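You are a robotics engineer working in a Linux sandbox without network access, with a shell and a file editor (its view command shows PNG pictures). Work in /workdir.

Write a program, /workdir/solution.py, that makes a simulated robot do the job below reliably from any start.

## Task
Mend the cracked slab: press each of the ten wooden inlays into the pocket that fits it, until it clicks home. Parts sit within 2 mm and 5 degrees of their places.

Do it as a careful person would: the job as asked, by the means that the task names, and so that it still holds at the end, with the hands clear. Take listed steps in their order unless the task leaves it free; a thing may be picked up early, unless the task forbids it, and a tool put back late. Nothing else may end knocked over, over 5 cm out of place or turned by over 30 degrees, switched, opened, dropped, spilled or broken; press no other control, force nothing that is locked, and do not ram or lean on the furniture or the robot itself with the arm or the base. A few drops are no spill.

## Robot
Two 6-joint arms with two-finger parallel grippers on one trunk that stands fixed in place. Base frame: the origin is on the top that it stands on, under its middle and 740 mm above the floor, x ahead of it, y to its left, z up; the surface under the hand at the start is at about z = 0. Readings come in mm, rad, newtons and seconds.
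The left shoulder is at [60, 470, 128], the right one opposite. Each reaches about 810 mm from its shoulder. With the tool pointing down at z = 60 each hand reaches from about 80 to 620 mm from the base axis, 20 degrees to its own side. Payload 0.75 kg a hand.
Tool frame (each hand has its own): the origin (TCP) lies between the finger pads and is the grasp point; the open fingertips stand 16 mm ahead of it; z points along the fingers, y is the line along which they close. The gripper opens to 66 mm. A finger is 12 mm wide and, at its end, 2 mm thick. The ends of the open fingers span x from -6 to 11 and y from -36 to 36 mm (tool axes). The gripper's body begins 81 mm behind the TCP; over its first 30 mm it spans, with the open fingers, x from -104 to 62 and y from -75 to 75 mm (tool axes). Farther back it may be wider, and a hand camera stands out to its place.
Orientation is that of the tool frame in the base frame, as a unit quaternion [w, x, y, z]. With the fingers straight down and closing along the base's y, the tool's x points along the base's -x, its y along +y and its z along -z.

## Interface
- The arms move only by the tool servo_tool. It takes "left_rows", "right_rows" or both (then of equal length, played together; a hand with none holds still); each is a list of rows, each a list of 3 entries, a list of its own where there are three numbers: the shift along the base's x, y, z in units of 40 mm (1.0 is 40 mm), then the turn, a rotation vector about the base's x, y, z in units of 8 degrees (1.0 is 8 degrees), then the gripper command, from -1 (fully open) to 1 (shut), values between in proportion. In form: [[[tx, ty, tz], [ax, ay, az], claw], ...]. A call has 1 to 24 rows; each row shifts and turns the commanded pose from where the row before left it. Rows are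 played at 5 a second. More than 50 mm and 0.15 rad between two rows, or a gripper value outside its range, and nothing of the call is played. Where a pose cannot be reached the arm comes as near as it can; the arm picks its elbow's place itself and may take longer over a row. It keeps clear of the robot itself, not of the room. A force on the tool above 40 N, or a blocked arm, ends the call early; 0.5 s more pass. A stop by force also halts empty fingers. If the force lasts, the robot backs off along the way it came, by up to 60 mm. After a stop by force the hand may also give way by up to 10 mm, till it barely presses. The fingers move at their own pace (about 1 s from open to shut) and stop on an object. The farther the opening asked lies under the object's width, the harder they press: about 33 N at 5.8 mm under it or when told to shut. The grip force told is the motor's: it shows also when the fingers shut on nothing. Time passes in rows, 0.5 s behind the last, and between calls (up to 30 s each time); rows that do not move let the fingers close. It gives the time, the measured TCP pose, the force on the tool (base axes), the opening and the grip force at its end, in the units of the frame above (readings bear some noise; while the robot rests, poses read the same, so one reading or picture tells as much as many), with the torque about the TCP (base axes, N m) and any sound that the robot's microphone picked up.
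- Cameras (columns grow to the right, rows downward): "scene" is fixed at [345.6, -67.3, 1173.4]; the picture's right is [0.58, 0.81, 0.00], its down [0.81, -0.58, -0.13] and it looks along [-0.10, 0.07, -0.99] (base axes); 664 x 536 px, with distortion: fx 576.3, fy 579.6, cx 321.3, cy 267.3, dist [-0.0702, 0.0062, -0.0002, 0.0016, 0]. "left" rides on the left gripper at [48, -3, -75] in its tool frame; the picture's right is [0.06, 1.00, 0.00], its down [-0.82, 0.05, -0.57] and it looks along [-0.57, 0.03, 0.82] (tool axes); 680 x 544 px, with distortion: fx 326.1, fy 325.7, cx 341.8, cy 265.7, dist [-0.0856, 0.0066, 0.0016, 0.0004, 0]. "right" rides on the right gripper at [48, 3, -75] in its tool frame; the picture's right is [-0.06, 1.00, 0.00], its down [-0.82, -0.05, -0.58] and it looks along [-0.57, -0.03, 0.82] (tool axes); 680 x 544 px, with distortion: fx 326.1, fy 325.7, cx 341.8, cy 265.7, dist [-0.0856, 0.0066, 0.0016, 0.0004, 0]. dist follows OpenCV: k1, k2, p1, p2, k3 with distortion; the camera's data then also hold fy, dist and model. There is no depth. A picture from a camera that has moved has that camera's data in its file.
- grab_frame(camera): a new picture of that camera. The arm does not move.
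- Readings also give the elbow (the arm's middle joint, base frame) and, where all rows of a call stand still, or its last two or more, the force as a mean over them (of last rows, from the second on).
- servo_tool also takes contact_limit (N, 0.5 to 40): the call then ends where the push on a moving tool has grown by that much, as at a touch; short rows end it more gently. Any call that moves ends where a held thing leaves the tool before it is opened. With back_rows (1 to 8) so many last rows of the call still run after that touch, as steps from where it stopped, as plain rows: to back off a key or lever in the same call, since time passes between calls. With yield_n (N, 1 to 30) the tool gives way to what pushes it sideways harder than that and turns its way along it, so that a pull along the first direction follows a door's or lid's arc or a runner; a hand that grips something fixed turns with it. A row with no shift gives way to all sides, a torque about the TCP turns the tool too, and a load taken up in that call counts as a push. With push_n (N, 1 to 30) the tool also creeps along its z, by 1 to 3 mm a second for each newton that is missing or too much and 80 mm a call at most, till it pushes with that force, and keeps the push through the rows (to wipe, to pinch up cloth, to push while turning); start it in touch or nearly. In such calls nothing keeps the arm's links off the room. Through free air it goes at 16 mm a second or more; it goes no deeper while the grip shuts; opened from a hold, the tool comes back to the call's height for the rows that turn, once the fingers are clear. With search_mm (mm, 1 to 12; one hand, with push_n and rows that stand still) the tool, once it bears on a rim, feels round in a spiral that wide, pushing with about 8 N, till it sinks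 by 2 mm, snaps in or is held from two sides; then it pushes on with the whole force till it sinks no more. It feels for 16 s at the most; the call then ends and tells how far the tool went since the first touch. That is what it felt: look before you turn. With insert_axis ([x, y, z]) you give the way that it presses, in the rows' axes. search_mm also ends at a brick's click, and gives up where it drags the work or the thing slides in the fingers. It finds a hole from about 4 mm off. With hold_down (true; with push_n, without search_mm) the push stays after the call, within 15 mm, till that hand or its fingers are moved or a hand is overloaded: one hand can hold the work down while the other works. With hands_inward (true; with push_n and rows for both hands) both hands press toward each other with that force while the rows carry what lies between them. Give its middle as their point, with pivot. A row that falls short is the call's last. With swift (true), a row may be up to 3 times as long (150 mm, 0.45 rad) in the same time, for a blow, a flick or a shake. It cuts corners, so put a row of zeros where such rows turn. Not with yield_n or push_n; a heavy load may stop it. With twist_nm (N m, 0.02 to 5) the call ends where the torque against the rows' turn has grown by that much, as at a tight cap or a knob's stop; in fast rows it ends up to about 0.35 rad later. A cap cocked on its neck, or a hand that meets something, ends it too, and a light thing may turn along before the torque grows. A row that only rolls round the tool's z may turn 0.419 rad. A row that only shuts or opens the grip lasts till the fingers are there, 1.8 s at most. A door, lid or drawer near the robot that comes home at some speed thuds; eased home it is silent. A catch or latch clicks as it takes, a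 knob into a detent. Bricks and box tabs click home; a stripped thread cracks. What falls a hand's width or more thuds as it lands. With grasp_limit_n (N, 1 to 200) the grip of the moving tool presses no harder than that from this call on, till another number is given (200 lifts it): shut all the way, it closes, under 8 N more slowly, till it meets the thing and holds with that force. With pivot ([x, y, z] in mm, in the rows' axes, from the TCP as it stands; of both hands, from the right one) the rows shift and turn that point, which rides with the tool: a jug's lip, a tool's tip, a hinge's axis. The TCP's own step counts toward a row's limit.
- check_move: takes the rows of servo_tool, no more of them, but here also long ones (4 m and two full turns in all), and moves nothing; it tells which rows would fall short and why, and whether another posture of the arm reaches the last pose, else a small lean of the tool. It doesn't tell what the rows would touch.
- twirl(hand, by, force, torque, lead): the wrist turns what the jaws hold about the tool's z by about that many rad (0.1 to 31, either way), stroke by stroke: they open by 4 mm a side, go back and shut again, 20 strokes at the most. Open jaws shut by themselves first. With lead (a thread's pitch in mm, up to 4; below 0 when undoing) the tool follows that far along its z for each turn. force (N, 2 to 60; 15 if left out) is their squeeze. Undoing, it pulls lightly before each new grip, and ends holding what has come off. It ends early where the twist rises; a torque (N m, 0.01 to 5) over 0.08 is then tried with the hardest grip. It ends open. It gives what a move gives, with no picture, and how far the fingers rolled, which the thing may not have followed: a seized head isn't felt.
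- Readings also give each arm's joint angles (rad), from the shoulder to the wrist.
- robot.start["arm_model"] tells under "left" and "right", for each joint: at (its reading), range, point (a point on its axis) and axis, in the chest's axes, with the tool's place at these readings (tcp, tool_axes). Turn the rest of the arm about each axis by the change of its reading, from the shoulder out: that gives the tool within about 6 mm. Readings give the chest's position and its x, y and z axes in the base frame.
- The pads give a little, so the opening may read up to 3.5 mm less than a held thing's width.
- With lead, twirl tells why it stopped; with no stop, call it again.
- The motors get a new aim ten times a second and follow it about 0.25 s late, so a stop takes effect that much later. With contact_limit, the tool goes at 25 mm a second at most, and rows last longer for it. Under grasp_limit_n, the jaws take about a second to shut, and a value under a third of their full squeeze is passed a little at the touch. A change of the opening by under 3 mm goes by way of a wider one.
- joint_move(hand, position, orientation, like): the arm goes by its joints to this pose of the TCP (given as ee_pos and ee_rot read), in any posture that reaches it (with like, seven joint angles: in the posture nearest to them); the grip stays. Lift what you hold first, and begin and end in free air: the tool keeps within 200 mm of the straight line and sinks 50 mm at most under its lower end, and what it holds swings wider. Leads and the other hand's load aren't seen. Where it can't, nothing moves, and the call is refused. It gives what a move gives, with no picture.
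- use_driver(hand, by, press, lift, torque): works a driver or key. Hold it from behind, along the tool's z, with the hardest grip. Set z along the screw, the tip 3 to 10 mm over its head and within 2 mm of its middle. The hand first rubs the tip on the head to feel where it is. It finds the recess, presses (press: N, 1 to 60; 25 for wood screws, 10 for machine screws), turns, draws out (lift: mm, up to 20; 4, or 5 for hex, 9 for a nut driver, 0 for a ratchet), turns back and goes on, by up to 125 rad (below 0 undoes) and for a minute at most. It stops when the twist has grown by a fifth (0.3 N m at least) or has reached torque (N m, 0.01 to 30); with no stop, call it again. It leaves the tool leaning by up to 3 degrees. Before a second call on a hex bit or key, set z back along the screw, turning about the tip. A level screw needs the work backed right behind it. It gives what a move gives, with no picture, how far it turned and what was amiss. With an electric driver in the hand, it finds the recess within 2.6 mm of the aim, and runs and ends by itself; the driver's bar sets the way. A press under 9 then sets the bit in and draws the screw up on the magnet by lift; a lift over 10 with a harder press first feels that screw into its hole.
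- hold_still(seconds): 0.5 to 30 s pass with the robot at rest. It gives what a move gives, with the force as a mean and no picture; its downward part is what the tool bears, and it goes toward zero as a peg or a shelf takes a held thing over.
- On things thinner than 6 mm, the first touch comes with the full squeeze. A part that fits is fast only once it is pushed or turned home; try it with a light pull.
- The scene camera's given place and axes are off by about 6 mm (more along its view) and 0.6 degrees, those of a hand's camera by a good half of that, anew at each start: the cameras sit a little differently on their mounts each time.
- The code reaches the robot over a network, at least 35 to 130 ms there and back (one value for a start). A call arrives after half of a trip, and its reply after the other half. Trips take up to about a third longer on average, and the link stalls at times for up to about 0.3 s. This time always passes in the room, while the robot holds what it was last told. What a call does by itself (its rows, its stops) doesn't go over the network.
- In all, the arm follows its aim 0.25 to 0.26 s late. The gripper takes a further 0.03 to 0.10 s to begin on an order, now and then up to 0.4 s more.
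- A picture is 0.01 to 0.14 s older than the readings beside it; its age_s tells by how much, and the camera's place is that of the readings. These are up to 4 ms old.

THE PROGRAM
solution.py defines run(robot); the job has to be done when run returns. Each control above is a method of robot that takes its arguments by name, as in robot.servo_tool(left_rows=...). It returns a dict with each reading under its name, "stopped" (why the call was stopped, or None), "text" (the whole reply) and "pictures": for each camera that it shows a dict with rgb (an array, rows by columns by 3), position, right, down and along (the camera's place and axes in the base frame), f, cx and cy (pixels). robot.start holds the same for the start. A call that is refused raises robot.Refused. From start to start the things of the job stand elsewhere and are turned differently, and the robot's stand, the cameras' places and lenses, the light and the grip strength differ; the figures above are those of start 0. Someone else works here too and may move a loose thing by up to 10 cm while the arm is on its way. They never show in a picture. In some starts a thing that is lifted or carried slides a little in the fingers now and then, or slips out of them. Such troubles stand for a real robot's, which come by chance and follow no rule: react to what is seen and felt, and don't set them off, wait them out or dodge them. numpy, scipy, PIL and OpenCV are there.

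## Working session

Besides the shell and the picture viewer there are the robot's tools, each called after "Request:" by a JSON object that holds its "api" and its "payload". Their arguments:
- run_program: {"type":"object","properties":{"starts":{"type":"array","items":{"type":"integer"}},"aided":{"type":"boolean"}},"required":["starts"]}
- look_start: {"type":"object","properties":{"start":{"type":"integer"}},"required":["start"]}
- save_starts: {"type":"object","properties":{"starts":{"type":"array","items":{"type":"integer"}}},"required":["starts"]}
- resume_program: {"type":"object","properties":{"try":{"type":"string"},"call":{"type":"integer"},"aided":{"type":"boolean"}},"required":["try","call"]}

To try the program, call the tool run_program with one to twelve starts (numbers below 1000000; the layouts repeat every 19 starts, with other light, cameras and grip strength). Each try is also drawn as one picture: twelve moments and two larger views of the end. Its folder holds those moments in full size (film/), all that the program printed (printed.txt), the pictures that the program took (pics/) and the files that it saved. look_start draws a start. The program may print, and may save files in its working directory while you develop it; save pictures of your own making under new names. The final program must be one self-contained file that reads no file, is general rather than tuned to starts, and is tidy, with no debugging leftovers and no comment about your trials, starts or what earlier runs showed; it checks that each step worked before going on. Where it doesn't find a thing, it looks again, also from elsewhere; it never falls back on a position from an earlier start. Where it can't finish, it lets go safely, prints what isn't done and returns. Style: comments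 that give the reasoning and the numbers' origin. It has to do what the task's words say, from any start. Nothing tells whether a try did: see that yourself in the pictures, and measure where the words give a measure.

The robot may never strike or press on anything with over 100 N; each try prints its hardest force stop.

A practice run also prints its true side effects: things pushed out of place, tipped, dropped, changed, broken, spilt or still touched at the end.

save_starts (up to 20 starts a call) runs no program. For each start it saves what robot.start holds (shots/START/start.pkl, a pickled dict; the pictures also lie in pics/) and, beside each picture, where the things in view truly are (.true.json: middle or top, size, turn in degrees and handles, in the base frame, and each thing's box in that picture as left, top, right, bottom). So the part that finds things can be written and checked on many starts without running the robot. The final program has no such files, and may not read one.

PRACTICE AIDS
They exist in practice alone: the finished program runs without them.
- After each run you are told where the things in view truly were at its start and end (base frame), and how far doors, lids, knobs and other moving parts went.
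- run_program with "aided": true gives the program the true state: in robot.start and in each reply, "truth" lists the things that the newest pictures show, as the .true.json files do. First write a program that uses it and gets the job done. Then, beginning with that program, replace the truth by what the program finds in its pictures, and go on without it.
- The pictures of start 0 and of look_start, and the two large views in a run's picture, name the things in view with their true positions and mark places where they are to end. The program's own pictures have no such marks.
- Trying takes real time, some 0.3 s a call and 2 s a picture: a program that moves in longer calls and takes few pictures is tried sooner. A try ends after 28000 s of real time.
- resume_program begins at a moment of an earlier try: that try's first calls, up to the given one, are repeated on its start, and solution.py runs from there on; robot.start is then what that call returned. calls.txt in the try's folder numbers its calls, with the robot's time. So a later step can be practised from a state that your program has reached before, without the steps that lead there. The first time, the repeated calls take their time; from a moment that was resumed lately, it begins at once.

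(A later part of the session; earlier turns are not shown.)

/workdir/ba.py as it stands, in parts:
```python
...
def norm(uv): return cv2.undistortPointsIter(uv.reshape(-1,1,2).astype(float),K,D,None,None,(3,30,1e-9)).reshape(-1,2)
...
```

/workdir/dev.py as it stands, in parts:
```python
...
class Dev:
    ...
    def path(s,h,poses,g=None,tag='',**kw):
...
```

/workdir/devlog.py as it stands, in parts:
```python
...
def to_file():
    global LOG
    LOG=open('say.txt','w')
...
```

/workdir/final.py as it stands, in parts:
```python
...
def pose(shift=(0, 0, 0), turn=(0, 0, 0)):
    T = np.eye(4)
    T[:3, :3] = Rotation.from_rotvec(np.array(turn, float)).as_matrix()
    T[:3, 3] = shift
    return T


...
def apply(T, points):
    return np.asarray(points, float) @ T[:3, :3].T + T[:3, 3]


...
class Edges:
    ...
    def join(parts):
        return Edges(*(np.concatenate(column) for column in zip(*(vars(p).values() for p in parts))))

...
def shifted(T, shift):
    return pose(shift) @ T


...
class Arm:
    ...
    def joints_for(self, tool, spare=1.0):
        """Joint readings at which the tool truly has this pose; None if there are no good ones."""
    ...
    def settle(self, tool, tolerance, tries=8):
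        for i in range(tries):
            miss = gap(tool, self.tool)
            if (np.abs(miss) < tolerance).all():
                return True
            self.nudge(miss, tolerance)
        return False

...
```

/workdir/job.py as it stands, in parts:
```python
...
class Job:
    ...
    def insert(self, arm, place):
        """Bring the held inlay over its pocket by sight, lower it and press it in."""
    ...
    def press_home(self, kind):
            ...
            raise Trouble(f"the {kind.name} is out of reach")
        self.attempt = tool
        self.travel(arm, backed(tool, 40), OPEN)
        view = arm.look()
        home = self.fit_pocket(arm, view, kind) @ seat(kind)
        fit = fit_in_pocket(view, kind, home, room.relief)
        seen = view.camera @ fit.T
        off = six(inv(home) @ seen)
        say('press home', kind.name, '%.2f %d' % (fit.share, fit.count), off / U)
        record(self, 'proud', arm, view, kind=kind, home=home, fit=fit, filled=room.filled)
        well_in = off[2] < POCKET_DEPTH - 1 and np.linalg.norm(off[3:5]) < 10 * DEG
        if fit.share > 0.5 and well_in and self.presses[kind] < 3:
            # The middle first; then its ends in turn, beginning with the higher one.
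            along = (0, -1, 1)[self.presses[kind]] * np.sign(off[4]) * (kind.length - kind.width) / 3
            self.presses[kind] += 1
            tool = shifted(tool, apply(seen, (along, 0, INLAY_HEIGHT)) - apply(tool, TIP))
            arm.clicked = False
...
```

Request:
{"api": "run_program", "payload": {"starts": [1007,1008,1009,1010,1011,1012,1013,1014,1015,1016,1017,1018]}}

```text
start 1007: the program ran to its end; ended at 439 s after 276 calls; force stops 0; side effects: none; picture: runs/025_start1007/film.png
truly, at the start (base frame, mm): butterfly inlay middle [299.0, -306.0, 11.0], turned 79.0 degrees; butterfly inlay middle [376.0, 494.0, 11.0], turned -77.0 degrees; butterfly inlay middle [368.0, 394.0, 11.0], turned 138.0 degrees; butterfly inlay middle [163.0, 23.0, 11.0], turned 138.0 degrees; butterfly inlay middle [550.0, 137.0, 11.0], turned 86.0 degrees; butterfly inlay middle [239.0, -493.0, 11.0], turned -126.0 degrees; butterfly inlay middle [432.0, 291.0, 11.0], turned 178.0 degrees; round inlay middle [159.0, 89.0, 11.0], turned 60.0 degrees; round inlay middle [119.0, -188.0, 11.0], turned 9.0 degrees; round inlay middle [523.0, -79.0, 11.0], turned -71.0 degrees; cracked slab middle [318.0, 0.0, 15.0], turned -90.0 degrees
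truly, at the end (base frame, mm): butterfly inlay middle [323.0, 185.0, 29.0], turned -90.0 degrees; butterfly inlay middle [307.0, 130.0, 29.0], turned -90.0 degrees; butterfly inlay middle [314.0, 76.0, 29.0], turned 90.0 degrees; butterfly inlay middle [315.0, 24.0, 29.0], turned -91.0 degrees; butterfly inlay middle [330.0, -28.0, 29.0], turned 90.0 degrees; butterfly inlay middle [321.0, -80.0, 29.0], turned -90.0 degrees; butterfly inlay middle [320.0, -128.0, 29.0], turned 90.0 degrees; round inlay middle [360.0, -182.0, 29.0], turned 169.0 degrees; round inlay middle [278.0, -176.0, 29.0], turned 16.0 degrees; round inlay middle [382.0, 22.0, 29.0], turned -79.0 degrees
All ten inlays are home.

start 1008: the program ran to its end; ended at 576 s after 368 calls; force stops 0; side effects: none; picture: runs/025_start1008/film.png
truly, at the start (base frame, mm): butterfly inlay middle [288.0, -440.0, 11.0], turned -41.0 degrees; butterfly inlay middle [234.0, 536.0, 11.0], turned 19.0 degrees; butterfly inlay middle [492.0, 92.0, 11.0], turned 101.0 degrees; butterfly inlay middle [127.0, -64.0, 11.0], turned 110.0 degrees; butterfly inlay middle [409.0, 353.0, 11.0], turned 133.0 degrees; butterfly inlay middle [384.0, -365.0, 11.0], turned -109.0 degrees; butterfly inlay middle [181.0, 295.0, 11.0], turned -164.0 degrees; round inlay middle [114.0, 116.0, 11.0], turned -10.0 degrees; round inlay middle [450.0, -259.0, 11.0], turned -126.0 degrees; round inlay middle [496.0, -46.0, 11.0], turned 82.0 degrees; cracked slab middle [318.0, 50.0, 15.0], turned -90.0 degrees
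truly, at the end (base frame, mm): butterfly inlay middle [323.0, 237.0, 29.0], turned -90.0 degrees; butterfly inlay middle [307.0, 182.0, 29.0], turned -90.0 degrees; butterfly inlay middle [315.0, 128.0, 29.0], turned -89.0 degrees; butterfly inlay middle [316.0, 76.0, 29.0], turned 90.0 degrees; butterfly inlay middle [332.0, 24.0, 29.0], turned -90.0 degrees; butterfly inlay middle [323.0, -28.0, 29.0], turned -90.0 degrees; butterfly inlay middle [322.0, -76.0, 29.0], turned -90.0 degrees; round inlay middle [362.0, -130.0, 29.0], turned -143.0 degrees; round inlay middle [280.0, -125.0, 29.0], turned -123.0 degrees; round inlay middle [383.0, 74.0, 29.0], turned -117.0 degrees
Trying again: the round 30 has slid in the fingers
Trying again: the round 16 does not go into its pocket
All ten inlays are home.

start 1009: the program ran to its end; ended at 582 s after 363 calls; force stops 0; side effects: none; picture: runs/025_start1009/film.png
truly, at the start (base frame, mm): butterfly inlay middle [451.0, -347.0, 11.0], turned -15.0 degrees; butterfly inlay middle [200.0, 201.0, 11.0], turned -75.0 degrees; butterfly inlay middle [377.0, 515.0, 11.0], turned -48.0 degrees; butterfly inlay middle [419.0, -174.0, 11.0], turned -107.0 degrees; butterfly inlay middle [272.0, 452.0, 11.0], turned 29.0 degrees; butterfly inlay middle [533.0, 197.0, 11.0], turned 25.0 degrees; butterfly inlay middle [584.0, 389.0, 11.0], turned -58.0 degrees; round inlay middle [418.0, 388.0, 11.0], turned 147.0 degrees; round inlay middle [655.0, -185.0, 11.0], turned 55.0 degrees; round inlay middle [235.0, 139.0, 11.0], turned -74.0 degrees; cracked slab middle [368.0, 100.0, 15.0], turned -90.0 degrees
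truly, at the end (base frame, mm): butterfly inlay middle [373.0, 282.0, 29.0], turned -91.0 degrees; butterfly inlay middle [356.0, 227.0, 29.0], turned -91.0 degrees; butterfly inlay middle [363.0, 173.0, 29.0], turned -90.0 degrees; butterfly inlay middle [364.0, 121.0, 29.0], turned 89.0 degrees; butterfly inlay middle [379.0, 69.0, 29.0], turned 90.0 degrees; butterfly inlay middle [369.0, 17.0, 29.0], turned 90.0 degrees; butterfly inlay middle [368.0, -31.0, 29.0], turned -90.0 degrees; round inlay middle [408.0, -85.0, 29.0], turned 96.0 degrees; round inlay middle [326.0, -79.0, 29.0], turned -10.0 degrees; round inlay middle [431.0, 119.0, 29.0], turned 75.0 degrees
Trying again: the round 22 does not go into its pocket
Trying again: the round 22 has swung in the fingers
All ten inlays are home.

start 1010: the program ran to its end; ended at 576 s after 343 calls; force stops 0; side effects: none; picture: runs/025_start1010/film.png
truly, at the start (base frame, mm): butterfly inlay middle [226.0, -440.0, 11.0], turned -122.0 degrees; butterfly inlay middle [259.0, 470.0, 11.0], turned -106.0 degrees; butterfly inlay middle [201.0, 293.0, 11.0], turned 168.0 degrees; butterfly inlay middle [425.0, -355.0, 11.0], turned 74.0 degrees; butterfly inlay middle [374.0, 328.0, 11.0], turned -83.0 degrees; butterfly inlay middle [501.0, -114.0, 11.0], turned -95.0 degrees; butterfly inlay middle [506.0, 88.0, 11.0], turned 13.0 degrees; round inlay middle [107.0, 166.0, 11.0], turned 13.0 degrees; round inlay middle [117.0, -237.0, 11.0], turned 174.0 degrees; round inlay middle [344.0, -449.0, 11.0], turned 54.0 degrees; cracked slab middle [318.0, 0.0, 15.0], turned -90.0 degrees
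truly, at the end (base frame, mm): butterfly inlay middle [322.0, 181.0, 29.0], turned -90.0 degrees; butterfly inlay middle [305.0, 126.0, 29.0], turned -90.0 degrees; butterfly inlay middle [312.0, 72.0, 29.0], turned 89.0 degrees; butterfly inlay middle [313.0, 20.0, 29.0], turned 90.0 degrees; butterfly inlay middle [328.0, -32.0, 29.0], turned 90.0 degrees; butterfly inlay middle [318.0, -84.0, 29.0], turned -90.0 degrees; butterfly inlay middle [317.0, -132.0, 29.0], turned -91.0 degrees; round inlay middle [357.0, -186.0, 29.0], turned 92.0 degrees; round inlay middle [275.0, -180.0, 29.0], turned 172.0 degrees; round inlay middle [380.0, 18.0, 29.0], turned 142.0 degrees
Trying again: the round 16 has slid in the fingers
Trying again: the round 16 does not go into its pocket
All ten inlays are home.

start 1011: the program ran to its end; ended at 533 s after 341 calls; force stops 0; side effects: none; picture: runs/025_start1011/film.png
truly, at the start (base frame, mm): butterfly inlay middle [572.0, -121.0, 11.0], turned 67.0 degrees; butterfly inlay middle [126.0, 188.0, 11.0], turned -137.0 degrees; butterfly inlay middle [627.0, 70.0, 11.0], turned 111.0 degrees; butterfly inlay middle [208.0, -514.0, 11.0], turned -22.0 degrees; butterfly inlay middle [454.0, 357.0, 11.0], turned -1.0 degrees; butterfly inlay middle [421.0, -459.0, 11.0], turned 28.0 degrees; butterfly inlay middle [296.0, 231.0, 11.0], turned 108.0 degrees; round inlay middle [229.0, 243.0, 11.0], turned 88.0 degrees; round inlay middle [385.0, -395.0, 11.0], turned 10.0 degrees; round inlay middle [512.0, 34.0, 11.0], turned -13.0 degrees; cracked slab middle [368.0, -50.0, 15.0], turned -90.0 degrees
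truly, at the end (base frame, mm): butterfly inlay middle [373.0, 135.0, 29.0], turned 90.0 degrees; butterfly inlay middle [357.0, 80.0, 29.0], turned 90.0 degrees; butterfly inlay middle [364.0, 26.0, 29.0], turned 90.0 degrees; butterfly inlay middle [365.0, -26.0, 29.0], turned 90.0 degrees; butterfly inlay middle [380.0, -78.0, 29.0], turned 90.0 degrees; butterfly inlay middle [371.0, -130.0, 29.0], turned -90.0 degrees; butterfly inlay middle [370.0, -178.0, 29.0], turned 90.0 degrees; round inlay middle [410.0, -232.0, 29.0], turned 88.0 degrees; round inlay middle [328.0, -226.0, 29.0], turned 11.0 degrees; round inlay middle [432.0, -28.0, 29.0], turned -27.0 degrees
All ten inlays are home.

start 1012: the program ran to its end; ended at 582 s after 369 calls; force stops 0; side effects: none; picture: runs/025_start1012/film.png
truly, at the start (base frame, mm): butterfly inlay middle [504.0, -486.0, 11.0], turned -153.0 degrees; butterfly inlay middle [128.0, 62.0, 11.0], turned -135.0 degrees; butterfly inlay middle [360.0, 232.0, 11.0], turned -144.0 degrees; butterfly inlay middle [190.0, -14.0, 11.0], turned 79.0 degrees; butterfly inlay middle [253.0, 259.0, 11.0], turned 109.0 degrees; butterfly inlay middle [447.0, -365.0, 11.0], turned -132.0 degrees; butterfly inlay middle [406.0, 325.0, 11.0], turned -41.0 degrees; round inlay middle [592.0, -69.0, 11.0], turned 118.0 degrees; round inlay middle [392.0, -489.0, 11.0], turned -43.0 degrees; round inlay middle [338.0, -295.0, 11.0], turned -87.0 degrees; cracked slab middle [368.0, -50.0, 15.0], turned -90.0 degrees
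truly, at the end (base frame, mm): butterfly inlay middle [373.0, 135.0, 29.0], turned 90.0 degrees; butterfly inlay middle [357.0, 80.0, 29.0], turned 90.0 degrees; butterfly inlay middle [364.0, 26.0, 29.0], turned -90.0 degrees; butterfly inlay middle [365.0, -26.0, 29.0], turned 90.0 degrees; butterfly inlay middle [380.0, -78.0, 29.0], turned -90.0 degrees; butterfly inlay middle [371.0, -130.0, 29.0], turned 90.0 degrees; butterfly inlay middle [370.0, -178.0, 29.0], turned 90.0 degrees; round inlay middle [410.0, -232.0, 29.0], turned 2.0 degrees; round inlay middle [328.0, -226.0, 29.0], turned -37.0 degrees; round inlay middle [432.0, -28.0, 29.0], turned 54.0 degrees
Trying again: the butterfly 56 does not go into its pocket
Trying again: the butterfly 40 is not where it was
All ten inlays are home.

start 1013: the program ran to its end; ended at 653 s after 398 calls; force stops 0; side effects: none; picture: runs/025_start1013/film.png
truly, at the start (base frame, mm): butterfly inlay middle [559.0, -90.0, 11.0], turned 91.0 degrees; butterfly inlay middle [447.0, 230.0, 11.0], turned 106.0 degrees; butterfly inlay middle [162.0, 6.0, 11.0], turned 116.0 degrees; butterfly inlay middle [122.0, -171.0, 11.0], turned -11.0 degrees; butterfly inlay middle [413.0, 358.0, 11.0], turned 122.0 degrees; butterfly inlay middle [269.0, -468.0, 11.0], turned -121.0 degrees; butterfly inlay middle [344.0, 187.0, 11.0], turned 9.0 degrees; round inlay middle [133.0, 161.0, 11.0], turned -56.0 degrees; round inlay middle [307.0, -396.0, 11.0], turned -41.0 degrees; round inlay middle [513.0, -314.0, 11.0], turned 171.0 degrees; cracked slab middle [318.0, -100.0, 15.0], turned -90.0 degrees
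truly, at the end (base frame, mm): butterfly inlay middle [323.0, 85.0, 29.0], turned 90.0 degrees; butterfly inlay middle [307.0, 30.0, 29.0], turned -90.0 degrees; butterfly inlay middle [314.0, -24.0, 29.0], turned -90.0 degrees; butterfly inlay middle [315.0, -76.0, 29.0], turned -90.0 degrees; butterfly inlay middle [330.0, -128.0, 29.0], turned 90.0 degrees; butterfly inlay middle [321.0, -180.0, 29.0], turned -90.0 degrees; butterfly inlay middle [320.0, -228.0, 29.0], turned 90.0 degrees; round inlay middle [360.0, -282.0, 29.0], turned -146.0 degrees; round inlay middle [278.0, -276.0, 29.0], turned 10.0 degrees; round inlay middle [382.0, -78.0, 29.0], turned 97.0 degrees; cracked slab middle [318.0, -100.0, 15.0], turned -90.0 degrees
Trying again: the round 22 does not go into its pocket
Trying again: the round 16 does not go into its pocket
All ten inlays are home.

start 1014: the program ran to its end; ended at 578 s after 368 calls; force stops 0; side effects: none; picture: runs/025_start1014/film.png
truly, at the start (base frame, mm): butterfly inlay middle [187.0, -237.0, 11.0], turned -126.0 degrees; butterfly inlay middle [103.0, 4.0, 11.0], turned 130.0 degrees; butterfly inlay middle [258.0, 230.0, 11.0], turned 4.0 degrees; butterfly inlay middle [598.0, -108.0, 11.0], turned -45.0 degrees; butterfly inlay middle [96.0, 151.0, 11.0], turned -170.0 degrees; butterfly inlay middle [264.0, -384.0, 11.0], turned 94.0 degrees; butterfly inlay middle [533.0, 202.0, 11.0], turned 105.0 degrees; round inlay middle [429.0, 236.0, 11.0], turned 126.0 degrees; round inlay middle [443.0, -319.0, 11.0], turned -94.0 degrees; round inlay middle [559.0, -200.0, 11.0], turned 126.0 degrees; cracked slab middle [368.0, -50.0, 15.0], turned -90.0 degrees
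truly, at the end (base frame, mm): butterfly inlay middle [375.0, 134.0, 29.0], turned -90.0 degrees; butterfly inlay middle [359.0, 79.0, 29.0], turned 90.0 degrees; butterfly inlay middle [366.0, 25.0, 29.0], turned 90.0 degrees; butterfly inlay middle [366.0, -27.0, 29.0], turned -90.0 degrees; butterfly inlay middle [382.0, -79.0, 29.0], turned 90.0 degrees; butterfly inlay middle [372.0, -131.0, 29.0], turned 90.0 degrees; butterfly inlay middle [371.0, -179.0, 29.0], turned -90.0 degrees; round inlay middle [411.0, -233.0, 29.0], turned 129.0 degrees; round inlay middle [329.0, -227.0, 29.0], turned -99.0 degrees; round inlay middle [433.0, -30.0, 29.0], turned -176.0 degrees
Trying again: the round 22 is not where it was
Trying again: the fingers don't get round the butterfly 88
All ten inlays are home.

start 1015: the program ran to its end; ended at 695 s after 411 calls; force stops 0; side effects: none; picture: runs/025_start1015/film.png
truly, at the start (base frame, mm): butterfly inlay middle [106.0, -244.0, 11.0], turned -31.0 degrees; butterfly inlay middle [143.0, 173.0, 11.0], turned -106.0 degrees; butterfly inlay middle [327.0, 308.0, 11.0], turned -162.0 degrees; butterfly inlay middle [328.0, -320.0, 11.0], turned -123.0 degrees; butterfly inlay middle [147.0, 250.0, 11.0], turned 14.0 degrees; butterfly inlay middle [501.0, -99.0, 11.0], turned 133.0 degrees; butterfly inlay middle [592.0, 181.0, 11.0], turned -127.0 degrees; round inlay middle [93.0, 79.0, 11.0], turned 13.0 degrees; round inlay middle [440.0, -276.0, 11.0], turned 126.0 degrees; round inlay middle [91.0, -1.0, 11.0], turned 73.0 degrees; cracked slab middle [318.0, 0.0, 15.0], turned -90.0 degrees
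truly, at the end (base frame, mm): butterfly inlay middle [325.0, 184.0, 29.0], turned -90.0 degrees; butterfly inlay middle [308.0, 129.0, 29.0], turned -90.0 degrees; butterfly inlay middle [315.0, 75.0, 29.0], turned 90.0 degrees; butterfly inlay middle [316.0, 23.0, 29.0], turned -90.0 degrees; butterfly inlay middle [331.0, -29.0, 29.0], turned -91.0 degrees; butterfly inlay middle [321.0, -81.0, 29.0], turned 90.0 degrees; butterfly inlay middle [320.0, -129.0, 29.0], turned 90.0 degrees; round inlay middle [360.0, -183.0, 29.0], turned 77.0 degrees; round inlay middle [278.0, -177.0, 29.0], turned 125.0 degrees; round inlay middle [383.0, 21.0, 29.0], turned 72.0 degrees
Trying again: the butterfly 64 does not go into its pocket
Trying again: stopped in row 7 (right hand): the held thing left the tool; the commanded pose is now the measured one
All ten inlays are home.

start 1016: the program ran to its end; ended at 601 s after 377 calls; force stops 0; side effects: none; picture: runs/025_start1016/film.png
truly, at the start (base frame, mm): butterfly inlay middle [167.0, -207.0, 11.0], turned 3.0 degrees; butterfly inlay middle [601.0, 55.0, 11.0], turned 127.0 degrees; butterfly inlay middle [355.0, 394.0, 11.0], turned -172.0 degrees; butterfly inlay middle [111.0, -334.0, 11.0], turned -175.0 degrees; butterfly inlay middle [505.0, 249.0, 11.0], turned 5.0 degrees; butterfly inlay middle [487.0, -219.0, 11.0], turned -166.0 degrees; butterfly inlay middle [528.0, -1.0, 11.0], turned 93.0 degrees; round inlay middle [136.0, -111.0, 11.0], turned -73.0 degrees; round inlay middle [537.0, -315.0, 11.0], turned -144.0 degrees; round inlay middle [185.0, -387.0, 11.0], turned 99.0 degrees; cracked slab middle [318.0, -100.0, 15.0], turned -90.0 degrees
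truly, at the end (base frame, mm): butterfly inlay middle [323.0, 85.0, 29.0], turned -90.0 degrees; butterfly inlay middle [307.0, 30.0, 29.0], turned 90.0 degrees; butterfly inlay middle [314.0, -24.0, 29.0], turned -90.0 degrees; butterfly inlay middle [315.0, -76.0, 29.0], turned 90.0 degrees; butterfly inlay middle [330.0, -128.0, 29.0], turned -90.0 degrees; butterfly inlay middle [321.0, -180.0, 29.0], turned 90.0 degrees; butterfly inlay middle [320.0, -228.0, 29.0], turned 90.0 degrees; round inlay middle [360.0, -282.0, 29.0], turned -70.0 degrees; round inlay middle [278.0, -276.0, 29.0], turned 169.0 degrees; round inlay middle [382.0, -78.0, 29.0], turned -154.0 degrees; cracked slab middle [318.0, -100.0, 15.0], turned -90.0 degrees
Trying again: the round 16 does not go into its pocket
Trying again: the round 16 has swung in the fingers
All ten inlays are home.

start 1017: the program ran to its end; ended at 1033 s after 570 calls; force stops 0; side effects: none; picture: runs/025_start1017/film.png
truly, at the start (base frame, mm): butterfly inlay middle [599.0, -198.0, 11.0], turned -119.0 degrees; butterfly inlay middle [319.0, 354.0, 11.0], turned 82.0 degrees; butterfly inlay middle [386.0, 452.0, 11.0], turned 83.0 degrees; butterfly inlay middle [126.0, -97.0, 11.0], turned -137.0 degrees; butterfly inlay middle [535.0, 38.0, 11.0], turned 64.0 degrees; butterfly inlay middle [440.0, -356.0, 11.0], turned 144.0 degrees; butterfly inlay middle [153.0, -43.0, 11.0], turned 99.0 degrees; round inlay middle [527.0, 145.0, 11.0], turned 54.0 degrees; round inlay middle [401.0, -458.0, 11.0], turned 34.0 degrees; round inlay middle [253.0, -330.0, 11.0], turned 68.0 degrees; cracked slab middle [368.0, -50.0, 15.0], turned -90.0 degrees
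truly, at the end (base frame, mm): butterfly inlay middle [373.0, 135.0, 29.0], turned -90.0 degrees; butterfly inlay middle [357.0, 80.0, 29.0], turned 90.0 degrees; butterfly inlay middle [364.0, 26.0, 29.0], turned -90.0 degrees; butterfly inlay middle [365.0, -26.0, 29.0], turned 90.0 degrees; butterfly inlay middle [381.0, -78.0, 29.0], turned 90.0 degrees; butterfly inlay middle [371.0, -130.0, 29.0], turned 90.0 degrees; butterfly inlay middle [370.0, -178.0, 29.0], turned 90.0 degrees; round inlay middle [410.0, -232.0, 29.0], turned -142.0 degrees; round inlay middle [328.0, -226.0, 29.0], turned 39.0 degrees; round inlay middle [432.0, -28.0, 29.0], turned -91.0 degrees
Trying again: an inlay is nowhere to be seen
Trying again: the fingers missed the round 16
Trying again: the fingers missed the round 16
Trying again: the round 16 is not where it was
Trying again: the round 16 is not where it was
Trying again: the round 16 is not where it was
Trying again: the fingers missed the round 16
Trying again: the round 16 is not where it was
Trying again: the round 16 is not where it was
Trying again: no inlay is within reach
All ten inlays are home.

start 1018: the program ran to its end; ended at 962 s after 607 calls; force stops 0; side effects: none; picture: runs/025_start1018/film.png
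truly, at the start (base frame, mm): butterfly inlay middle [495.0, -445.0, 11.0], turned -52.0 degrees; butterfly inlay middle [152.0, 184.0, 11.0], turned 65.0 degrees; butterfly inlay middle [539.0, 408.0, 11.0], turned -46.0 degrees; butterfly inlay middle [241.0, -196.0, 11.0], turned -2.0 degrees; butterfly inlay middle [154.0, 315.0, 11.0], turned -129.0 degrees; butterfly inlay middle [641.0, -142.0, 11.0], turned -137.0 degrees; butterfly inlay middle [274.0, 270.0, 11.0], turned 69.0 degrees; round inlay middle [441.0, 363.0, 11.0], turned -25.0 degrees; round inlay middle [183.0, -224.0, 11.0], turned 90.0 degrees; round inlay middle [385.0, -578.0, 11.0], turned 82.0 degrees; cracked slab middle [368.0, -50.0, 15.0], turned -90.0 degrees
truly, at the end (base frame, mm): butterfly inlay middle [378.0, 132.0, 29.0], turned 89.0 degrees; butterfly inlay middle [361.0, 77.0, 29.0], turned 89.0 degrees; butterfly inlay middle [367.0, 23.0, 29.0], turned 89.0 degrees; butterfly inlay middle [367.0, -29.0, 29.0], turned -91.0 degrees; butterfly inlay middle [381.0, -81.0, 29.0], turned -91.0 degrees; butterfly inlay middle [371.0, -133.0, 29.0], turned -91.0 degrees; butterfly inlay middle [369.0, -181.0, 29.0], turned -91.0 degrees; round inlay middle [408.0, -236.0, 29.0], turned 58.0 degrees; round inlay middle [326.0, -228.0, 29.0], turned 89.0 degrees; round inlay middle [434.0, -32.0, 29.0], turned -25.0 degrees
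Trying again: the butterfly 80 has slid in the fingers
Trying again: the inlay is not where it was
Trying again: the round 16 is not where it was
Trying again: the butterfly 88 has slid in the fingers
Trying again: stopped in row 24 (left hand): the held thing left the tool; the commanded pose is now the measured one
Trying again: the fingers missed the butterfly 88
All ten inlays are home.
```

```bash
cd /workdir; for s in 1008 1009 1010 1013; do echo "=== $s"; grep -B22 -A7 "does not go" runs/025_start$s/say.txt | grep -v "still\|survey\|scene slab" | cut -c1-150; done
```

```text
=== 1008
  held 1.00 69 [ 0.8 -0.2  0.9 -0.2 -0.   0. ]
deliver round 16 4.0 13.5
  held 0.99 68 [ 0.  0.  0.  0. -0.  0.]
  slab 0.91 209 [ 0.7 -0.3  0.4 -0.1  0.1 -0.1]
  held 1.00 69 [-0.1  0.  -0.   0.   0.1  0. ]
  slab 0.88 158 [-0.   0.1  0.1 -0.2  0.1 -0. ]
      settled 2 [ 0.3 -0.2 -0.4  0.1 -0.1 -0.2]
  hover [0.  0.4 3.4 0.  0.1 0.2]
  down [ 3.2 -0.3 -0.9 -0.  -0.7  0.1] [2.6 4.6 8.4]
      push 6 [383.9  67.   60.4] [4.3 5.8 9.7] False
    #315 489.0 stopped in row 2 (right hand): it sank and bears again, or is held from two sides; the commanded pose is now the measured one []
      push 12 search_mm [381.1  63.7  48.7] [ 0.8  2.4 -0.2] False
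  searched [  0.4   0.6 -12.6   0.4  -2.4   0.5]
      push 12 [381.4  64.7  48.9] [-1.3 -1.3 12.6] False
      push 12 [381.7  65.1  48.9] [-2.2 -3.7 13.2] False
      push 20 [383.8  67.5  48.7] [-4.4 -6.6 20.9] False
      push 2 [383.4  67.   48.8] [-3.9 -6.   3.5] False
  held 0.83 65 [  7.4  -0.5   5.2  -0.  -20.2  -0. ]
  no click [ 12.4  -0.3  -6.5   0.1 -24.4   0.5]
Trying again: the round 16 does not go into its pocket
deliver round 16 inf 12.2
  held 1.00 84 [-5.   0.5  5.2 -0.   5.8  0. ]
      push 3 [164.  -35.4  23. ] [1.1 4.8 4.5] False
  set down [162.9 -36.5   0.    0.    0.   40. ] [ 0.1  0.2 -0.3  0.1  0.1  0.3] [1.1 4.8 4.5]
pick round 16 left 0.0 [162.9 -36.2  11. ] call 334
=== 1009
  held 0.99 67 [-0.9  0.2  2.5  0.4  0.1 -0. ]
deliver round 22 0.0 12.0
  held 0.90 62 [-0.1 -0.  -0.  -0.   0.   0. ]
  slab 0.90 176 [ 0.4  0.1  0.  -0.   0.  -0.1]
  held 0.87 60 [ 0. -0.  0. -0. -0.  0.]
  slab 0.96 132 [ 0.2 -0.1  0.1  0.1  0.1  0.1]
      settled 3 [-0.1 -0.1 -0.5  0.1  0.1 -0.1]
  hover [ 0.2  0.   3.5 -0.1 -0.1  0.1]
  down [-0.7  1.6 -0.9  0.6 -0.   0. ] [-0.5  0.1  4.9]
      push 6 [324.  -83.5  54. ] [-0.4  2.   1.3] False
    #318 511.9 stopped in row 2 (right hand): it sank and bears again, or is held from two sides; the commanded pose is now the measured one []
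      push 12 search_mm [321.2 -86.5  46.7] [1.6 2.1 1.9] False
  searched [ -2.8  -2.7 -11.4   0.4  -0.5  -1.3]
      push 12 [321.5 -86.   47. ] [-0.7 -1.6 14.9] False
      push 12 [321.5 -86.   47. ] [-0.9 -0.4 14.2] False
      push 20 [321.4 -86.1  47.1] [-3.8 -3.9 21.5] False
      push 2 [321.  -86.7  47. ] [-3.  -4.9  0.9] False
  held 0.87 58 [  8.3  -0.2  -5.7  -0.2 -15.1   0. ]
  no click [  5.5  -2.9 -16.8   0.7 -16.   -1.4]
Trying again: the round 22 does not go into its pocket
deliver round 22 0.0 17.8
  held 0.98 95 [-6.4 -0.   7.8 -0.1 13.6  0. ]
Trying again: the round 22 has swung in the fingers
=== 1010
  refit 1.00 142 [ 0.2 -0.1  0.5  1.  -0.5  0. ]
      settled 1 [-1.  -0.7 -0.3 -0.  -0.2 -0.3]
  shut 14.4 16
  held 0.98 58 [-0.4  0.1  0.1 -0.2 -0.  -0. ]
deliver round 16 0.4 14.4
  held 0.97 57 [ 0.   0.   0.   0.   0.1 -0. ]
  slab 0.90 350 [-0.2 -0.1  0.3 -0.  -0.   0.1]
  held 1.00 59 [ 0. -0.  0. -0.  0. -0.]
  slab 0.87 299 [ 0.3  0.3  0.3 -0.1 -0.1 -0. ]
      settled 1 [0.1 0.6 0.2 0.  0.1 0. ]
  hover [-0.5  0.3  2.8 -0.1  0.1 -0. ]
  down [ 1.2  0.8 -3.4  0.   0.  -0.1] [-1.2  0.9  4.5]
      push 6 [367.4  24.7  48.4] [-1.  -1.   2.8] False
      push 12 [367.2  24.5  47.1] [-3.3  3.4 14.4] False
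      push 12 [367.2  24.5  47.1] [-3.3  3.5 15.1] False
      push 20 [367.2  24.5  47.1] [-6.2  6.9 21.2] False
      push 2 [367.   24.8  47.1] [-5.2  6.2  2.7] False
  held 0.87 68 [ 2.3 -0.1  0.9  0.1 -7.9  0. ]
  no click [  3.4   0.8 -12.8   0.1  -7.5  -0.1]
Trying again: the round 16 does not go into its pocket
deliver round 16 0.0 13.0
  held 0.96 81 [-2.1  0.   1.8  0.2  5.5 -0. ]
      push 3 [278.3 445.4  29.8] [-4.   0.5  3.6] False
  set down [ 284.3  450.     0.    -0.    -0.  -140. ] [-1.2 -0.5  2.   0.   0.  -0.4] [-4.   0.5  3.6]
pick round 16 left 1.1 [283.1 449.4  11. ] call 239
=== 1013
  held 1.00 68 [ 0.2  0.  -0.2  0.1 -0.  -0. ]
deliver round 22 0.0 14.7
  held 0.94 64 [-0.  0. -0.  0.  0.  0.]
  slab 0.82 178 [-0.5  0.3 -0.4 -0.2 -0.1 -0.1]
  held 0.90 61 [-0. -0. -0.  0. -0.  0.]
  slab 0.86 153 [-0.  -0.3 -0.9 -0.1 -0.3  0.2]
      settled 5 [-0.3 -0.6 -0.3  0.4 -0.2 -0.2]
  hover [ 0.1  0.4  3.3 -0.4  0.2  0.2]
  down [ 2.5  2.3 -2.1  0.5 -0.2  0.1] [-3.6 -3.5 17.3]
      push 6 [ 279.1 -278.    57.9] [-0.3  0.3  3.3] False
    #62 114.3 stopped in row 2 (right hand): it sank and bears again, or is held from two sides; the commanded pose is now the measured one []
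      push 12 search_mm [ 276.3 -279.7   46.3] [0.3 1.5 4. ] False
  searched [ -0.5   0.5 -13.6   0.6   0.1   0.1]
      push 12 [ 276.3 -279.5   46.3] [-2.5 -2.3 10.7] False
      push 12 [ 276.3 -279.5   46.3] [-2.2 -2.7 12.6] False
      push 20 [ 276.3 -279.5   46.4] [-3.9 -4.5 18.6] False
      push 2 [ 276.2 -279.9   46.8] [-0.3 -0.1 -1.7] False
  held 0.97 66 [ 2.6 -0.   2.7  0.  -9.6  0. ]
  no click [  2.2   0.4 -10.5   0.8 -10.    0.1]
Trying again: the round 22 does not go into its pocket
deliver round 22 0.0 11.5
  held 0.99 88 [-1.4 -0.1  1.2 -0.4  2.9  0. ]
      push 3 [ 280.  -451.9   26.4] [-0.3 -1.3  9.4] False
  set down [ 284.3 -450.     0.    -0.    -0.  -140. ] [-0.5  1.1 -0.3  0.1 -0.1  0.1] [-0.3 -1.3  9.4]
pick butterfly 40 right 0.0 [ 117.3 -176.3   11. ] call 78
--
  shut 14.7 16
  held 1.00 61 [ 0.6  0.  -1.   0.4 -0.  -0. ]
deliver round 16 0.0 15.5
  held 0.92 56 [-0.  0.  0.  0.  0.  0.]
  slab 0.84 282 [ 1.   0.3  0.1 -0.2 -0.2  0.2]
  held 0.98 60 [ 0. -0.  0. -0.  0.  0.]
  slab 0.86 219 [-0.5  0.3 -0.4 -0.3 -0.   0.2]
      unsettled [-1.2  0.  -0.2 -0.3  0.6 -0.6]
  hover [-1.5  0.2  3.2 -0.1  0.6  0.5]
  down [-2.7 -0.4 -0.7 -0.2  1.   0.5] [ 0.8  0.8 10.9]
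      push 6 [380.2 -81.4  60.4] [0.1 0.6 7.6] False
      push 12 search_mm [380.1 -86.1  55.5] [ 4.6  8.2 10.4] False
  searched [-1.9  3.4 -5.5 -1.2  1.5  1. ]
      push 12 [380.4 -87.   55.5] [ 1.9  5.4 13.5] False
      push 12 [381.1 -87.3  55.5] [ 1.6  5.8 13.7] False
      push 20 [382.4 -87.   50.5] [ 0.9  2.7 17.2] False
      push 2 [380.7 -90.8  50.3] [-3.9 -2.3  5.6] False
  held 0.91 60 [ 5.9  0.   4.3  0.  -1.6 -0. ]
  no click [ 4.8  8.4 -6.7 -1.1 -0.2  0.9]
Trying again: the round 16 does not go into its pocket
deliver round 16 0.0 11.3
  held 0.99 81 [-3.5 -0.1  2.7 -0.1  5.5  0. ]
      push 3 [ 234.6 -450.4   23.7] [ 0.3 -1.   2. ] False
  set down [ 235.7 -450.     0.     0.     0.     0. ] [ 0.7 -0.5 -0.9 -0.3 -0.1  0.1] [ 0.3 -1.   2. ]
pick round 22 right 0.0 [ 283.8 -448.8   11. ] call 140
```

```bash
cd /workdir; cat > st.py <<'EOF'
"""insertion statistics: st.py glob"""
import sys,glob,re,numpy as np
np.set_printoptions(precision=1,suppress=True,linewidth=200)
rows=[]
def vec(l): return np.array(re.search(r'\[(.*?)\]',l).group(1).split(),float)
for f in sorted(glob.glob('runs/%s*/say.txt'%sys.argv[1])):
    cur=None
    for l in open(f):
        if l.startswith('deliver'): kind=' '.join(l.split()[1:3]); cur=None
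        elif l.startswith('  hover'): cur=dict(run=f[5:-8],kind=kind,hover=vec(l),search=False,push6=False,click=False,uns=uns); rows.append(cur)
        elif 'settled' in l: uns='uns' in l
        elif cur is None: continue
        elif l.startswith('  down'): cur['down']=vec(l); cur['F']=vec(l[l.index(']')+1:])
        elif 'push 6' in l: cur['push6']=True
        elif l.startswith('  searched'): cur['search']=True; cur['after']=vec(l)
        elif 'snap' in l: cur['click']=True
        elif l.startswith(('pick','Trying','press home')): cur=None
for t in ('round','butterfly'):
    R=[r for r in rows if r['kind'].startswith(t) and 'down' in r]
    print(t,len(R),'direct',sum(not r['push6'] for r in R),'push',sum(r['push6'] and not r['search'] for r in R),'search',sum(r['search'] for r in R),'no click',sum(not r['click'] for r in R),'unsettled',sum(r['uns'] for r in R))
if len(sys.argv)>2:
    for r in rows:
        if 'down' in r and re.search(sys.argv[2],r['kind']) and (r['push6'] or not r['click'] or len(sys.argv)>3): print(r['run'][9:],r['kind'][0]+r['kind'][-2:],r['hover'],r['down'],'%.0f'%r['F'][2],r.get('after','-'),'' if r['click'] else 'NOCLICK')
EOF
python st.py 025 .
```

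```text
round 45 direct 18 push 9 search 18 no click 9 unsettled 9
butterfly 86 direct 36 push 23 search 27 no click 9 unsettled 10
1007 b64 [-0.2 -0.5  3.3 -0.4  0.3  0.1] [ 0.7 -1.1 -1.3 -0.7 -0.3  0.1] 14 [ -0.1  -0.3 -12.2  -0.6  -0.3   0. ] 
1007 b48 [ 0.2 -0.9  2.2 -0.5  0.1 -0.2] [-1.2  0.6 -3.8  0.3 -0.  -0.2] 3 - 
1007 r22 [ 0.1  0.2  3.9 -0.3  0.4  0.5] [ 1.   1.4 -1.2  0.1 -0.2  0.7] 16 [  0.3   0.4 -11.7  -0.2  -0.1   0.7] 
1007 r30 [ 0.1  0.3  3.4  0.3 -0.3  0.1] [-2.1 -1.7 -1.5  0.1 -0.2  0. ] 6 [  2.    0.7 -13.1  -0.1  -0.1  -0.2] 
1007 b88 [-0.6 -0.   3.4 -0.5 -0.1 -0.4] [-1.3 -0.5 -4.3 -0.5 -0.5 -0.7] 7 - 
1007 r16 [ 0.2 -0.   3.2 -0.1  0.   0.2] [-0.   0.4 -2.9 -0.1  0.5  0.3] 2 - 
1007 b40 [ 0.1  0.6  2.8  0.5 -0.5  0.5] [-0.3  0.1 -1.6  0.5 -0.3  0.4] 5 - 
1008 b72 [-0.3  0.7  2.8  0.2 -0.5 -0.1] [-0.2  0.9 -3.3  0.4 -0.  -0.2] 2 - 
1008 b56 [ 0.7 -0.3  3.5 -0.3 -0.3 -0.7] [-1.  -0.8 -0.6 -0.8  0.4 -0.5] 9 [  0.9   1.  -12.8  -1.4   0.9   0.2] 
1008 r30 [-0.2  0.7  2.9  0.5 -0.4  0.7] [ 0.  -0.5 -1.7 -0.2  0.3  0.5] 12 [  1.5   1.1 -14.   -0.9   0.6   0.4] 
1008 b80 [ 0.3 -1.   4.2 -0.7 -0.2  0.2] [ 0.3  0.3 -1.4 -0.2 -0.2  0.1] 12 [ -0.1   0.7 -11.8   0.2  -0.1   0.3] 
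1008 b40 [ 1.1  1.2  4.6  1.2 -0.4 -0.3] [ 2.1  0.4 -1.   0.7 -0.5 -0.5] 4 [  0.7   0.4 -12.8   0.3  -0.   -0.2] 
1008 r16 [0.  0.4 3.4 0.  0.1 0.2] [ 3.2 -0.3 -0.9 -0.  -0.7  0.1] 8 [  0.4   0.6 -12.6   0.4  -2.4   0.5] NOCLICK
1008 r16 [ 0.1 -0.8  2.6 -0.5 -0.3 -0.6] [-0.3 -0.8 -1.3  0.   0.  -0.4] 9 [  1.4   1.5 -13.7   0.8   1.4  -0.4] 
1009 b80 [-0.1 -0.7  3.5 -0.1 -0.1  0. ] [ 0.9 -1.4 -1.4 -0.  -0.3  0.2] 15 [  0.3  -0.3 -12.6   0.5   0.3   0.1] 
1009 b56 [ 0.7 -0.3  2.9 -0.1 -0.3  0.4] [-0.2 -0.  -1.   0.3 -0.   0.1] 10 [ -0.2  -0.8 -11.9   0.4   0.1   0.1] 
1009 b40 [ 0.4  0.7  3.9  0.5  0.1 -0.2] [ 0.1 -0.6 -2.   0.3  0.2 -0. ] 9 - 
1009 r30 [-0.8  1.   3.2 -0.3 -0.2  0.4] [-0.7  1.3 -0.6 -0.1 -0.6  0.3] 8 [  1.2  -0.5 -12.2  -0.1  -1.1  -0. ] 
1009 b48 [ 0.8 -0.8  4.  -0.4 -0.6 -0.5] [ 1.4 -0.9 -0.4 -0.7 -0.8 -0.3] 8 [  0.7  -0.4 -11.5  -0.9  -0.7  -0. ] 
1009 r22 [ 0.2  0.   3.5 -0.1 -0.1  0.1] [-0.7  1.6 -0.9  0.6 -0.   0. ] 5 [ -2.8  -2.7 -11.4   0.4  -0.5  -1.3] NOCLICK
1010 b64 [ 0.3  0.3  2.9  0.1 -0.2 -0.1] [ 0.4  0.2 -4.9 -0.  -0.4 -0. ] 3 - 
1010 r22 [ 0.3  0.6  3.2 -0.   0.2 -0.1] [ 0.5  0.7 -1.3  0.2 -0.1 -0.2] 16 - 
1010 b56 [-0.1  0.4  2.6  0.3  0.2  0.3] [-1.2 -0.8 -0.9 -0.1  0.4 -0. ] 13 [  3.    1.7 -12.8  -1.8   1.6  -0.4] 
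1010 b48 [ 0.4  0.5  2.4 -0.2 -0.3 -0.3] [-0.7 -0.7 -0.4 -0.4  0.6  0.3] 10 [  3.1   1.  -12.3  -1.6   1.1  -0.1] 
1010 r16 [-0.4  0.3  4.2 -0.2  0.1  0.2] [-1.8  1.  -1.   0.   0.8  0.2] 5 [-1.1  1.4 -3.8 -0.3  2.2  0.3] NOCLICK
1010 b88 [ 0.8 -0.6  3.1  0.1 -0.8  0.1] [ 0.9 -0.8 -0.4 -0.3 -0.4  0.2] 13 - 
1010 r16 [-0.5  0.3  2.8 -0.1  0.1 -0. ] [ 1.2  0.8 -3.4  0.   0.  -0.1] 4 - NOCLICK
1010 r16 [-0.5  0.3  2.4  0.2 -0.  -0.3] [ 0.2  0.1 -0.9  0.1  0.1 -0.5] 7 [  0.9   0.2 -11.9   0.1  -0.   -0.4] 
1010 r30 [-0.5  0.2  4.4  0.1  0.1  0.2] [ 0.   0.1 -2.8  0.4 -0.5  0.4] 3 - 
1011 b64 [-0.4 -0.3  2.7  0.1  0.1  0.2] [ 0.1 -0.7 -1.4 -0.4 -0.2  0. ] 13 [ -0.5  -0.  -12.   -0.4  -0.1  -0.1] 
1011 r16 [ 1.7  0.4  5.4  0.1 -0.5 -0.2] [ 1.9  0.3 -2.5  0.  -0.8 -0.2] 8 - 
1011 b72 [-0.4 -0.3  4.  -0.2  0.4  0.1] [-1.5 -0.9 -1.4 -0.8  0.8  0. ] 9 [ -1.9  -0.4 -11.9  -1.    1.   -0. ] 
1011 b88 [-0.3 -0.4  4.4 -0.4 -0.2 -0.3] [-0.5  0.4 -4.1 -0.5 -0.5 -0.4] 3 - 
1011 b80 [ 0.6  0.1  2.3  0.1 -0.2 -0.3] [-0.2  0.4 -1.8  0.4  0.2 -0.3] 8 - 
1012 b56 [ 0.3 -0.5  3.3 -0.2 -0.  -0.2] [ 0.   0.6 -1.6  0.4 -0.1 -0.4] 9 - NOCLICK
1012 b48 [ 0.6 -0.6  2.   0.1  0.   0.5] [ 0.  -1.1  0.  -0.3  0.6  0.5] 14 [ -0.7   1.2 -11.6  -0.3   0.5   0. ] 
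1012 b64 [-0.1  0.6  2.1  0.2  0.6  0.2] [ 0.3  0.4 -4.6 -0.5 -0.1  0.2] 3 - 
1012 b80 [ 0.4  0.1  2.  -0.  -0.4  0. ] [-0.2 -0.4 -4.6  0.3  0.  -0.2] 2 - 
1012 r16 [ 0.4 -0.7  2.2 -0.1  0.1  0.7] [-0.1  0.2 -3.1 -0.   0.4  0.6] 4 [ -0.7   1.2 -15.1  -0.1   0.6   0.3] 
1012 r30 [ 0.   1.4  3.7  1.4 -0.6 -0.4] [-0.2  0.2 -3.9  0.6 -0.1 -0.4] 4 - 
1013 r22 [ 0.1  0.4  3.3 -0.4  0.2  0.2] [ 2.5  2.3 -2.1  0.5 -0.2  0.1] 17 [ -0.5   0.5 -13.6   0.6   0.1   0.1] NOCLICK
1013 b48 [ 0.5 -0.5  3.5 -0.5 -0.5 -0.2] [ 0.1  0.7 -1.5  0.3 -0.2 -0.2] 11 - 
1013 r16 [-1.5  0.2  3.2 -0.1  0.6  0.5] [-2.7 -0.4 -0.7 -0.2  1.   0.5] 11 [-1.9  3.4 -5.5 -1.2  1.5  1. ] NOCLICK
1013 b80 [ 0.3 -0.6  4.9 -0.4 -0.5  0.2] [-1.1 -0.9 -0.9 -0.6  0.3  0.1] 6 [  0.9  -0.2 -12.3  -1.5   0.8   0.1] 
1013 b64 [ 0.4 -0.5  1.6  0.  -0.4 -0.2] [ 0.7  0.6 -4.9  0.4 -0.3 -0.1] 3 - 
1013 r30 [ 0.3 -0.5  3.2  0.6 -0.1  0.6] [-0.5  0.4 -5.  -0.  -0.1  0. ] 13 - 
1013 b72 [-0.2  0.2  2.8 -0.  -0.1  0.6] [ 0.7  0.6 -1.8  0.3 -0.7  0.6] 12 - NOCLICK
1014 b80 [-0.1 -0.4  2.7 -0.7  0.3 -0.3] [-0.1 -0.2 -1.8  0.1  0.4 -0.2] 3 [ 0.2  1.1 -7.9  1.   0.6 -0.4] NOCLICK
1014 r22 [ 0.6  0.2  3.4  0.3  0.1 -0.2] [ 0.9  0.8 -2.   0.6 -0.2 -0.2] 15 [  0.9  -0.3 -14.4  -0.2  -0.1   0.1] 
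1014 b72 [-0.   0.2  4.9 -0.1  0.3  0.4] [ 0.3 -1.2 -2.4 -0.7  0.3 -0.1] 4 [  0.3  -1.5 -12.   -0.9   0.3   0.1] 
1014 b88 [-0.6 -0.5  2.5 -0.2  0.3  0.3] [ 0.8 -1.9  0.3 -0.7 -0.1  0.4] 13 [  0.3   0.2 -12.5  -0.1  -0.4   0.5] 
1015 b64 [0.3 0.2 1.9 0.5 0.3 0.1] [ 0.1  0.5 -8.   0.2  0.   0.2] 2 - NOCLICK
1015 b64 [ 0.4  0.   4.2 -0.4 -0.1 -0.4] [-0.1  0.5 -1.6 -0.1  0.1 -0.4] 12 [  1.3   0.  -12.3   0.   -0.6  -0.1] 
1015 r16 [ 0.7  0.2  4.1 -0.6 -0.4  0. ] [-2.1  0.9 -1.4 -0.3  0.7  0.2] 3 [  4.3   0.7 -13.5  -0.5   1.9   1.1] NOCLICK
1015 b48 [0.3 0.5 2.1 0.3 0.6 0.2] [-0.  -0.7 -0.7 -0.6 -0.2  0.2] 5 [  0.2  -0.4 -11.8  -1.2  -0.8   0.3] 
1015 b72 [-0.   0.5  2.4  0.5 -0.  -0.3] [-2.3  2.6  0.5  0.8  0.7  0.1] 2 [ -0.1   0.1 -12.1   1.9   3.2   0.2] NOCLICK
1015 b88 [ 0.1  0.8  3.7  0.3 -0.2 -0.2] [-0.5 -0.1 -4.6  0.2 -0.5 -0.4] 7 [ -0.    0.1 -11.9  -0.5   0.    0.2] 
1015 b40 [ 0.3 -0.4  3.2  0.1  0.3 -0.6] [ 0.3 -0.3 -4.6  0.1 -0.1 -0.2] 2 - 
1016 b56 [-0.2  0.9  3.1  0.4 -0.4 -0.7] [ 0.2  0.1 -3.6  0.8 -0.5  0. ] 3 - 
1016 r30 [ 0.1  0.   2.5 -0.1 -0.3  0.4] [ 0.7  0.8 -1.9  0.2 -0.4  0.3] 16 [  1.    0.  -13.8  -0.3   0.1   0.1] 
1016 r16 [ 0.5  0.3  3.3  0.5 -0.5  0.2] [-1.3 -2.  -1.4 -0.5  0.2  0.4] 11 [  3.6   0.4 -14.3   0.1   0.4  -0.1] NOCLICK
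1016 b80 [ 0.  -0.3  3.4  0.1 -0.1 -0.1] [ 0.   0.8 -1.5  0.4 -0.  -0.2] 5 [ 1.2  0.5 -8.4  0.4  1.1 -0.2] NOCLICK
1016 b72 [-0.1 -0.4  2.9  0.3 -0.  -0.3] [ 0.8  1.2 -1.2  0.7 -0.4 -0.3] 10 [  1.    0.3 -13.2   0.8  -0.5  -0.4] 
1016 b40 [ 0.6 -0.5  2.6  0.1 -0.2  0. ] [ 1.1  0.4 -1.8  0.2 -0.6 -0.2] 11 - 
1016 b64 [-0.  -0.5  3.5  0.2 -0.6  0.3] [ 0.9  0.7 -2.5  0.5  0.   0. ] 6 - 
1017 b64 [ 0.1  0.1  2.8 -0.1  0.1 -0.3] [ 0.  -0.5 -3.8 -0.5 -0.1 -0.1] 3 - 
1017 b80 [ 0.1  0.6  2.7  0.2 -0.2 -0. ] [-0.8 -0.2 -1.5  0.3  0.2  0.3] 8 - 
1017 b40 [ 1.3 -0.9  2.6 -0.3 -0.5  0.6] [ 0.4 -0.2 -4.9 -0.1 -0.5  0.2] 2 - 
1017 r22 [ 0.4 -0.4  3.  -0.3  0.4 -0.5] [ 1.3  0.3 -2.6  0.4 -0.1 -0.2] 13 - 
1017 b48 [ 0.1 -0.   1.6  0.3 -0.2  0.2] [-0.9 -1.5 -1.  -0.6  0.4 -0. ] 3 [ -1.3  -1.3 -11.7  -1.6   1.1   0.1] 
1017 r16 [ 0.6  0.1  3.1 -0.8 -0.5 -0. ] [-2.1  1.1 -1.6 -0.3  0.6 -0.2] 3 [  0.9  -0.2 -14.1  -0.2   2.9   0.4] NOCLICK
1018 b64 [ 0.4  0.2  3.4  0.1 -0.1  0.1] [ 1.  -0.7 -1.7 -0.  -0.2  0.1] 11 [  0.4   0.1 -12.5   0.2  -0.3   0. ] 
1018 r22 [0.  0.3 3.2 0.  0.2 0.1] [ 1.2  1.4 -1.4  0.5 -0.3  0. ] 16 [  0.5   0.5 -12.7   0.1   0.1   0.1] 
1018 b72 [-0.4 -0.5  1.9 -0.2 -0.1  0.5] [ 0.6 -0.2 -3.   0.4 -0.9  0.3] 4 - NOCLICK
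1018 r16 [-0.4 -0.5  2.8 -0.7  0.4 -0.6] [-0.1  0.  -3.6 -0.4  0.7 -0.6] 3 - 
1018 b40 [ 0.9  0.6  2.3  0.1 -0.8 -0.5] [ 1.8  0.9 -1.3  0.4 -0.8 -0. ] 13 [  0.6   0.1 -12.    0.2  -0.4  -0.1] 
1018 b88 [ 0.7  0.1  2.9 -0.3 -0.2  0.1] [ 1.9 -0.3 -1.3 -0.3 -0.8 -0. ] 10 [  1.7  -1.2 -13.4  -0.9  -0.6   0. ] NOCLICK
1018 b88 [ 0.5 -0.7  4.  -0.  -0.1 -0.1] [ 1.5 -1.1 -0.9 -0.1 -0.3 -0.4] 13 [ 0.7 -0.4 -7.4 -0.   0.1 -0.3] NOCLICK
```

```bash
cd /workdir; cat > solution.py <<'EOF'
import sys,pickle; sys.path.insert(0,'/workdir')
from job import *
import devlog
def run(robot):
    devlog.to_file()
    arms=[Arm(robot,s) for s in ('left','right')]; rnd=np.random.default_rng(int(abs(robot.start['left_ee_pos'][0])*10)); out=[]
    tol=np.r_[0.7,0.7,1.5,DEG,DEG,DEG]
    arms[0].go(pose((290,470,260))@DOWN); arms[1].go(pose((290,-470,260))@DOWN)
    for arm in arms:
        for i in range(10):
            while True:
                T=pose((rnd.uniform(280,440),arm.sign*rnd.uniform(-40,260),90),(0,0,rnd.choice([0,np.pi])+rnd.uniform(-.1,.1)))@DOWN
                if arm.joints_for(shifted(T,(0,0,60))) is not None and np.linalg.norm(apply(T,WRIST)-arm.shoulder)<560: break
            at=lambda h: shifted(T,(0,0,h))
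            for how in rnd.permutation(4):
                log=[]
                def go(h,speed):
                    lead,q=arm.lead,arm.q; arm.go(at(h),speed=speed); log.append((h,lead,q,arm.joints_for(at(h)),arm.q,gap(arm.tool,at(h))))
                arm.go(shifted(at(50),(*rnd.uniform(-30,30,2),0))); go(24,25)
                if how==0: go(4,8); arm.settle(at(3),tol,6); go(-1,2.5)
                if how==1: go(8,8); arm.settle(at(7),tol,6); go(3,2.5); go(-1,2.5)
                if how==2: go(10,8); go(6,2.5); go(3,2.5); go(-1,2.5)
                if how==3: go(4,8); arm.settle(at(3),tol,6); go(1,2.5); go(-1,2.5)
                out.append((how,arm.side,T,log))
        arm.go(shifted(arm.tool,(0,0,100))); arm.go(pose((290,arm.sign*470,260))@DOWN)
    pickle.dump(out,open('out.pkl','wb'))
EOF
```

```text
(no output)
```

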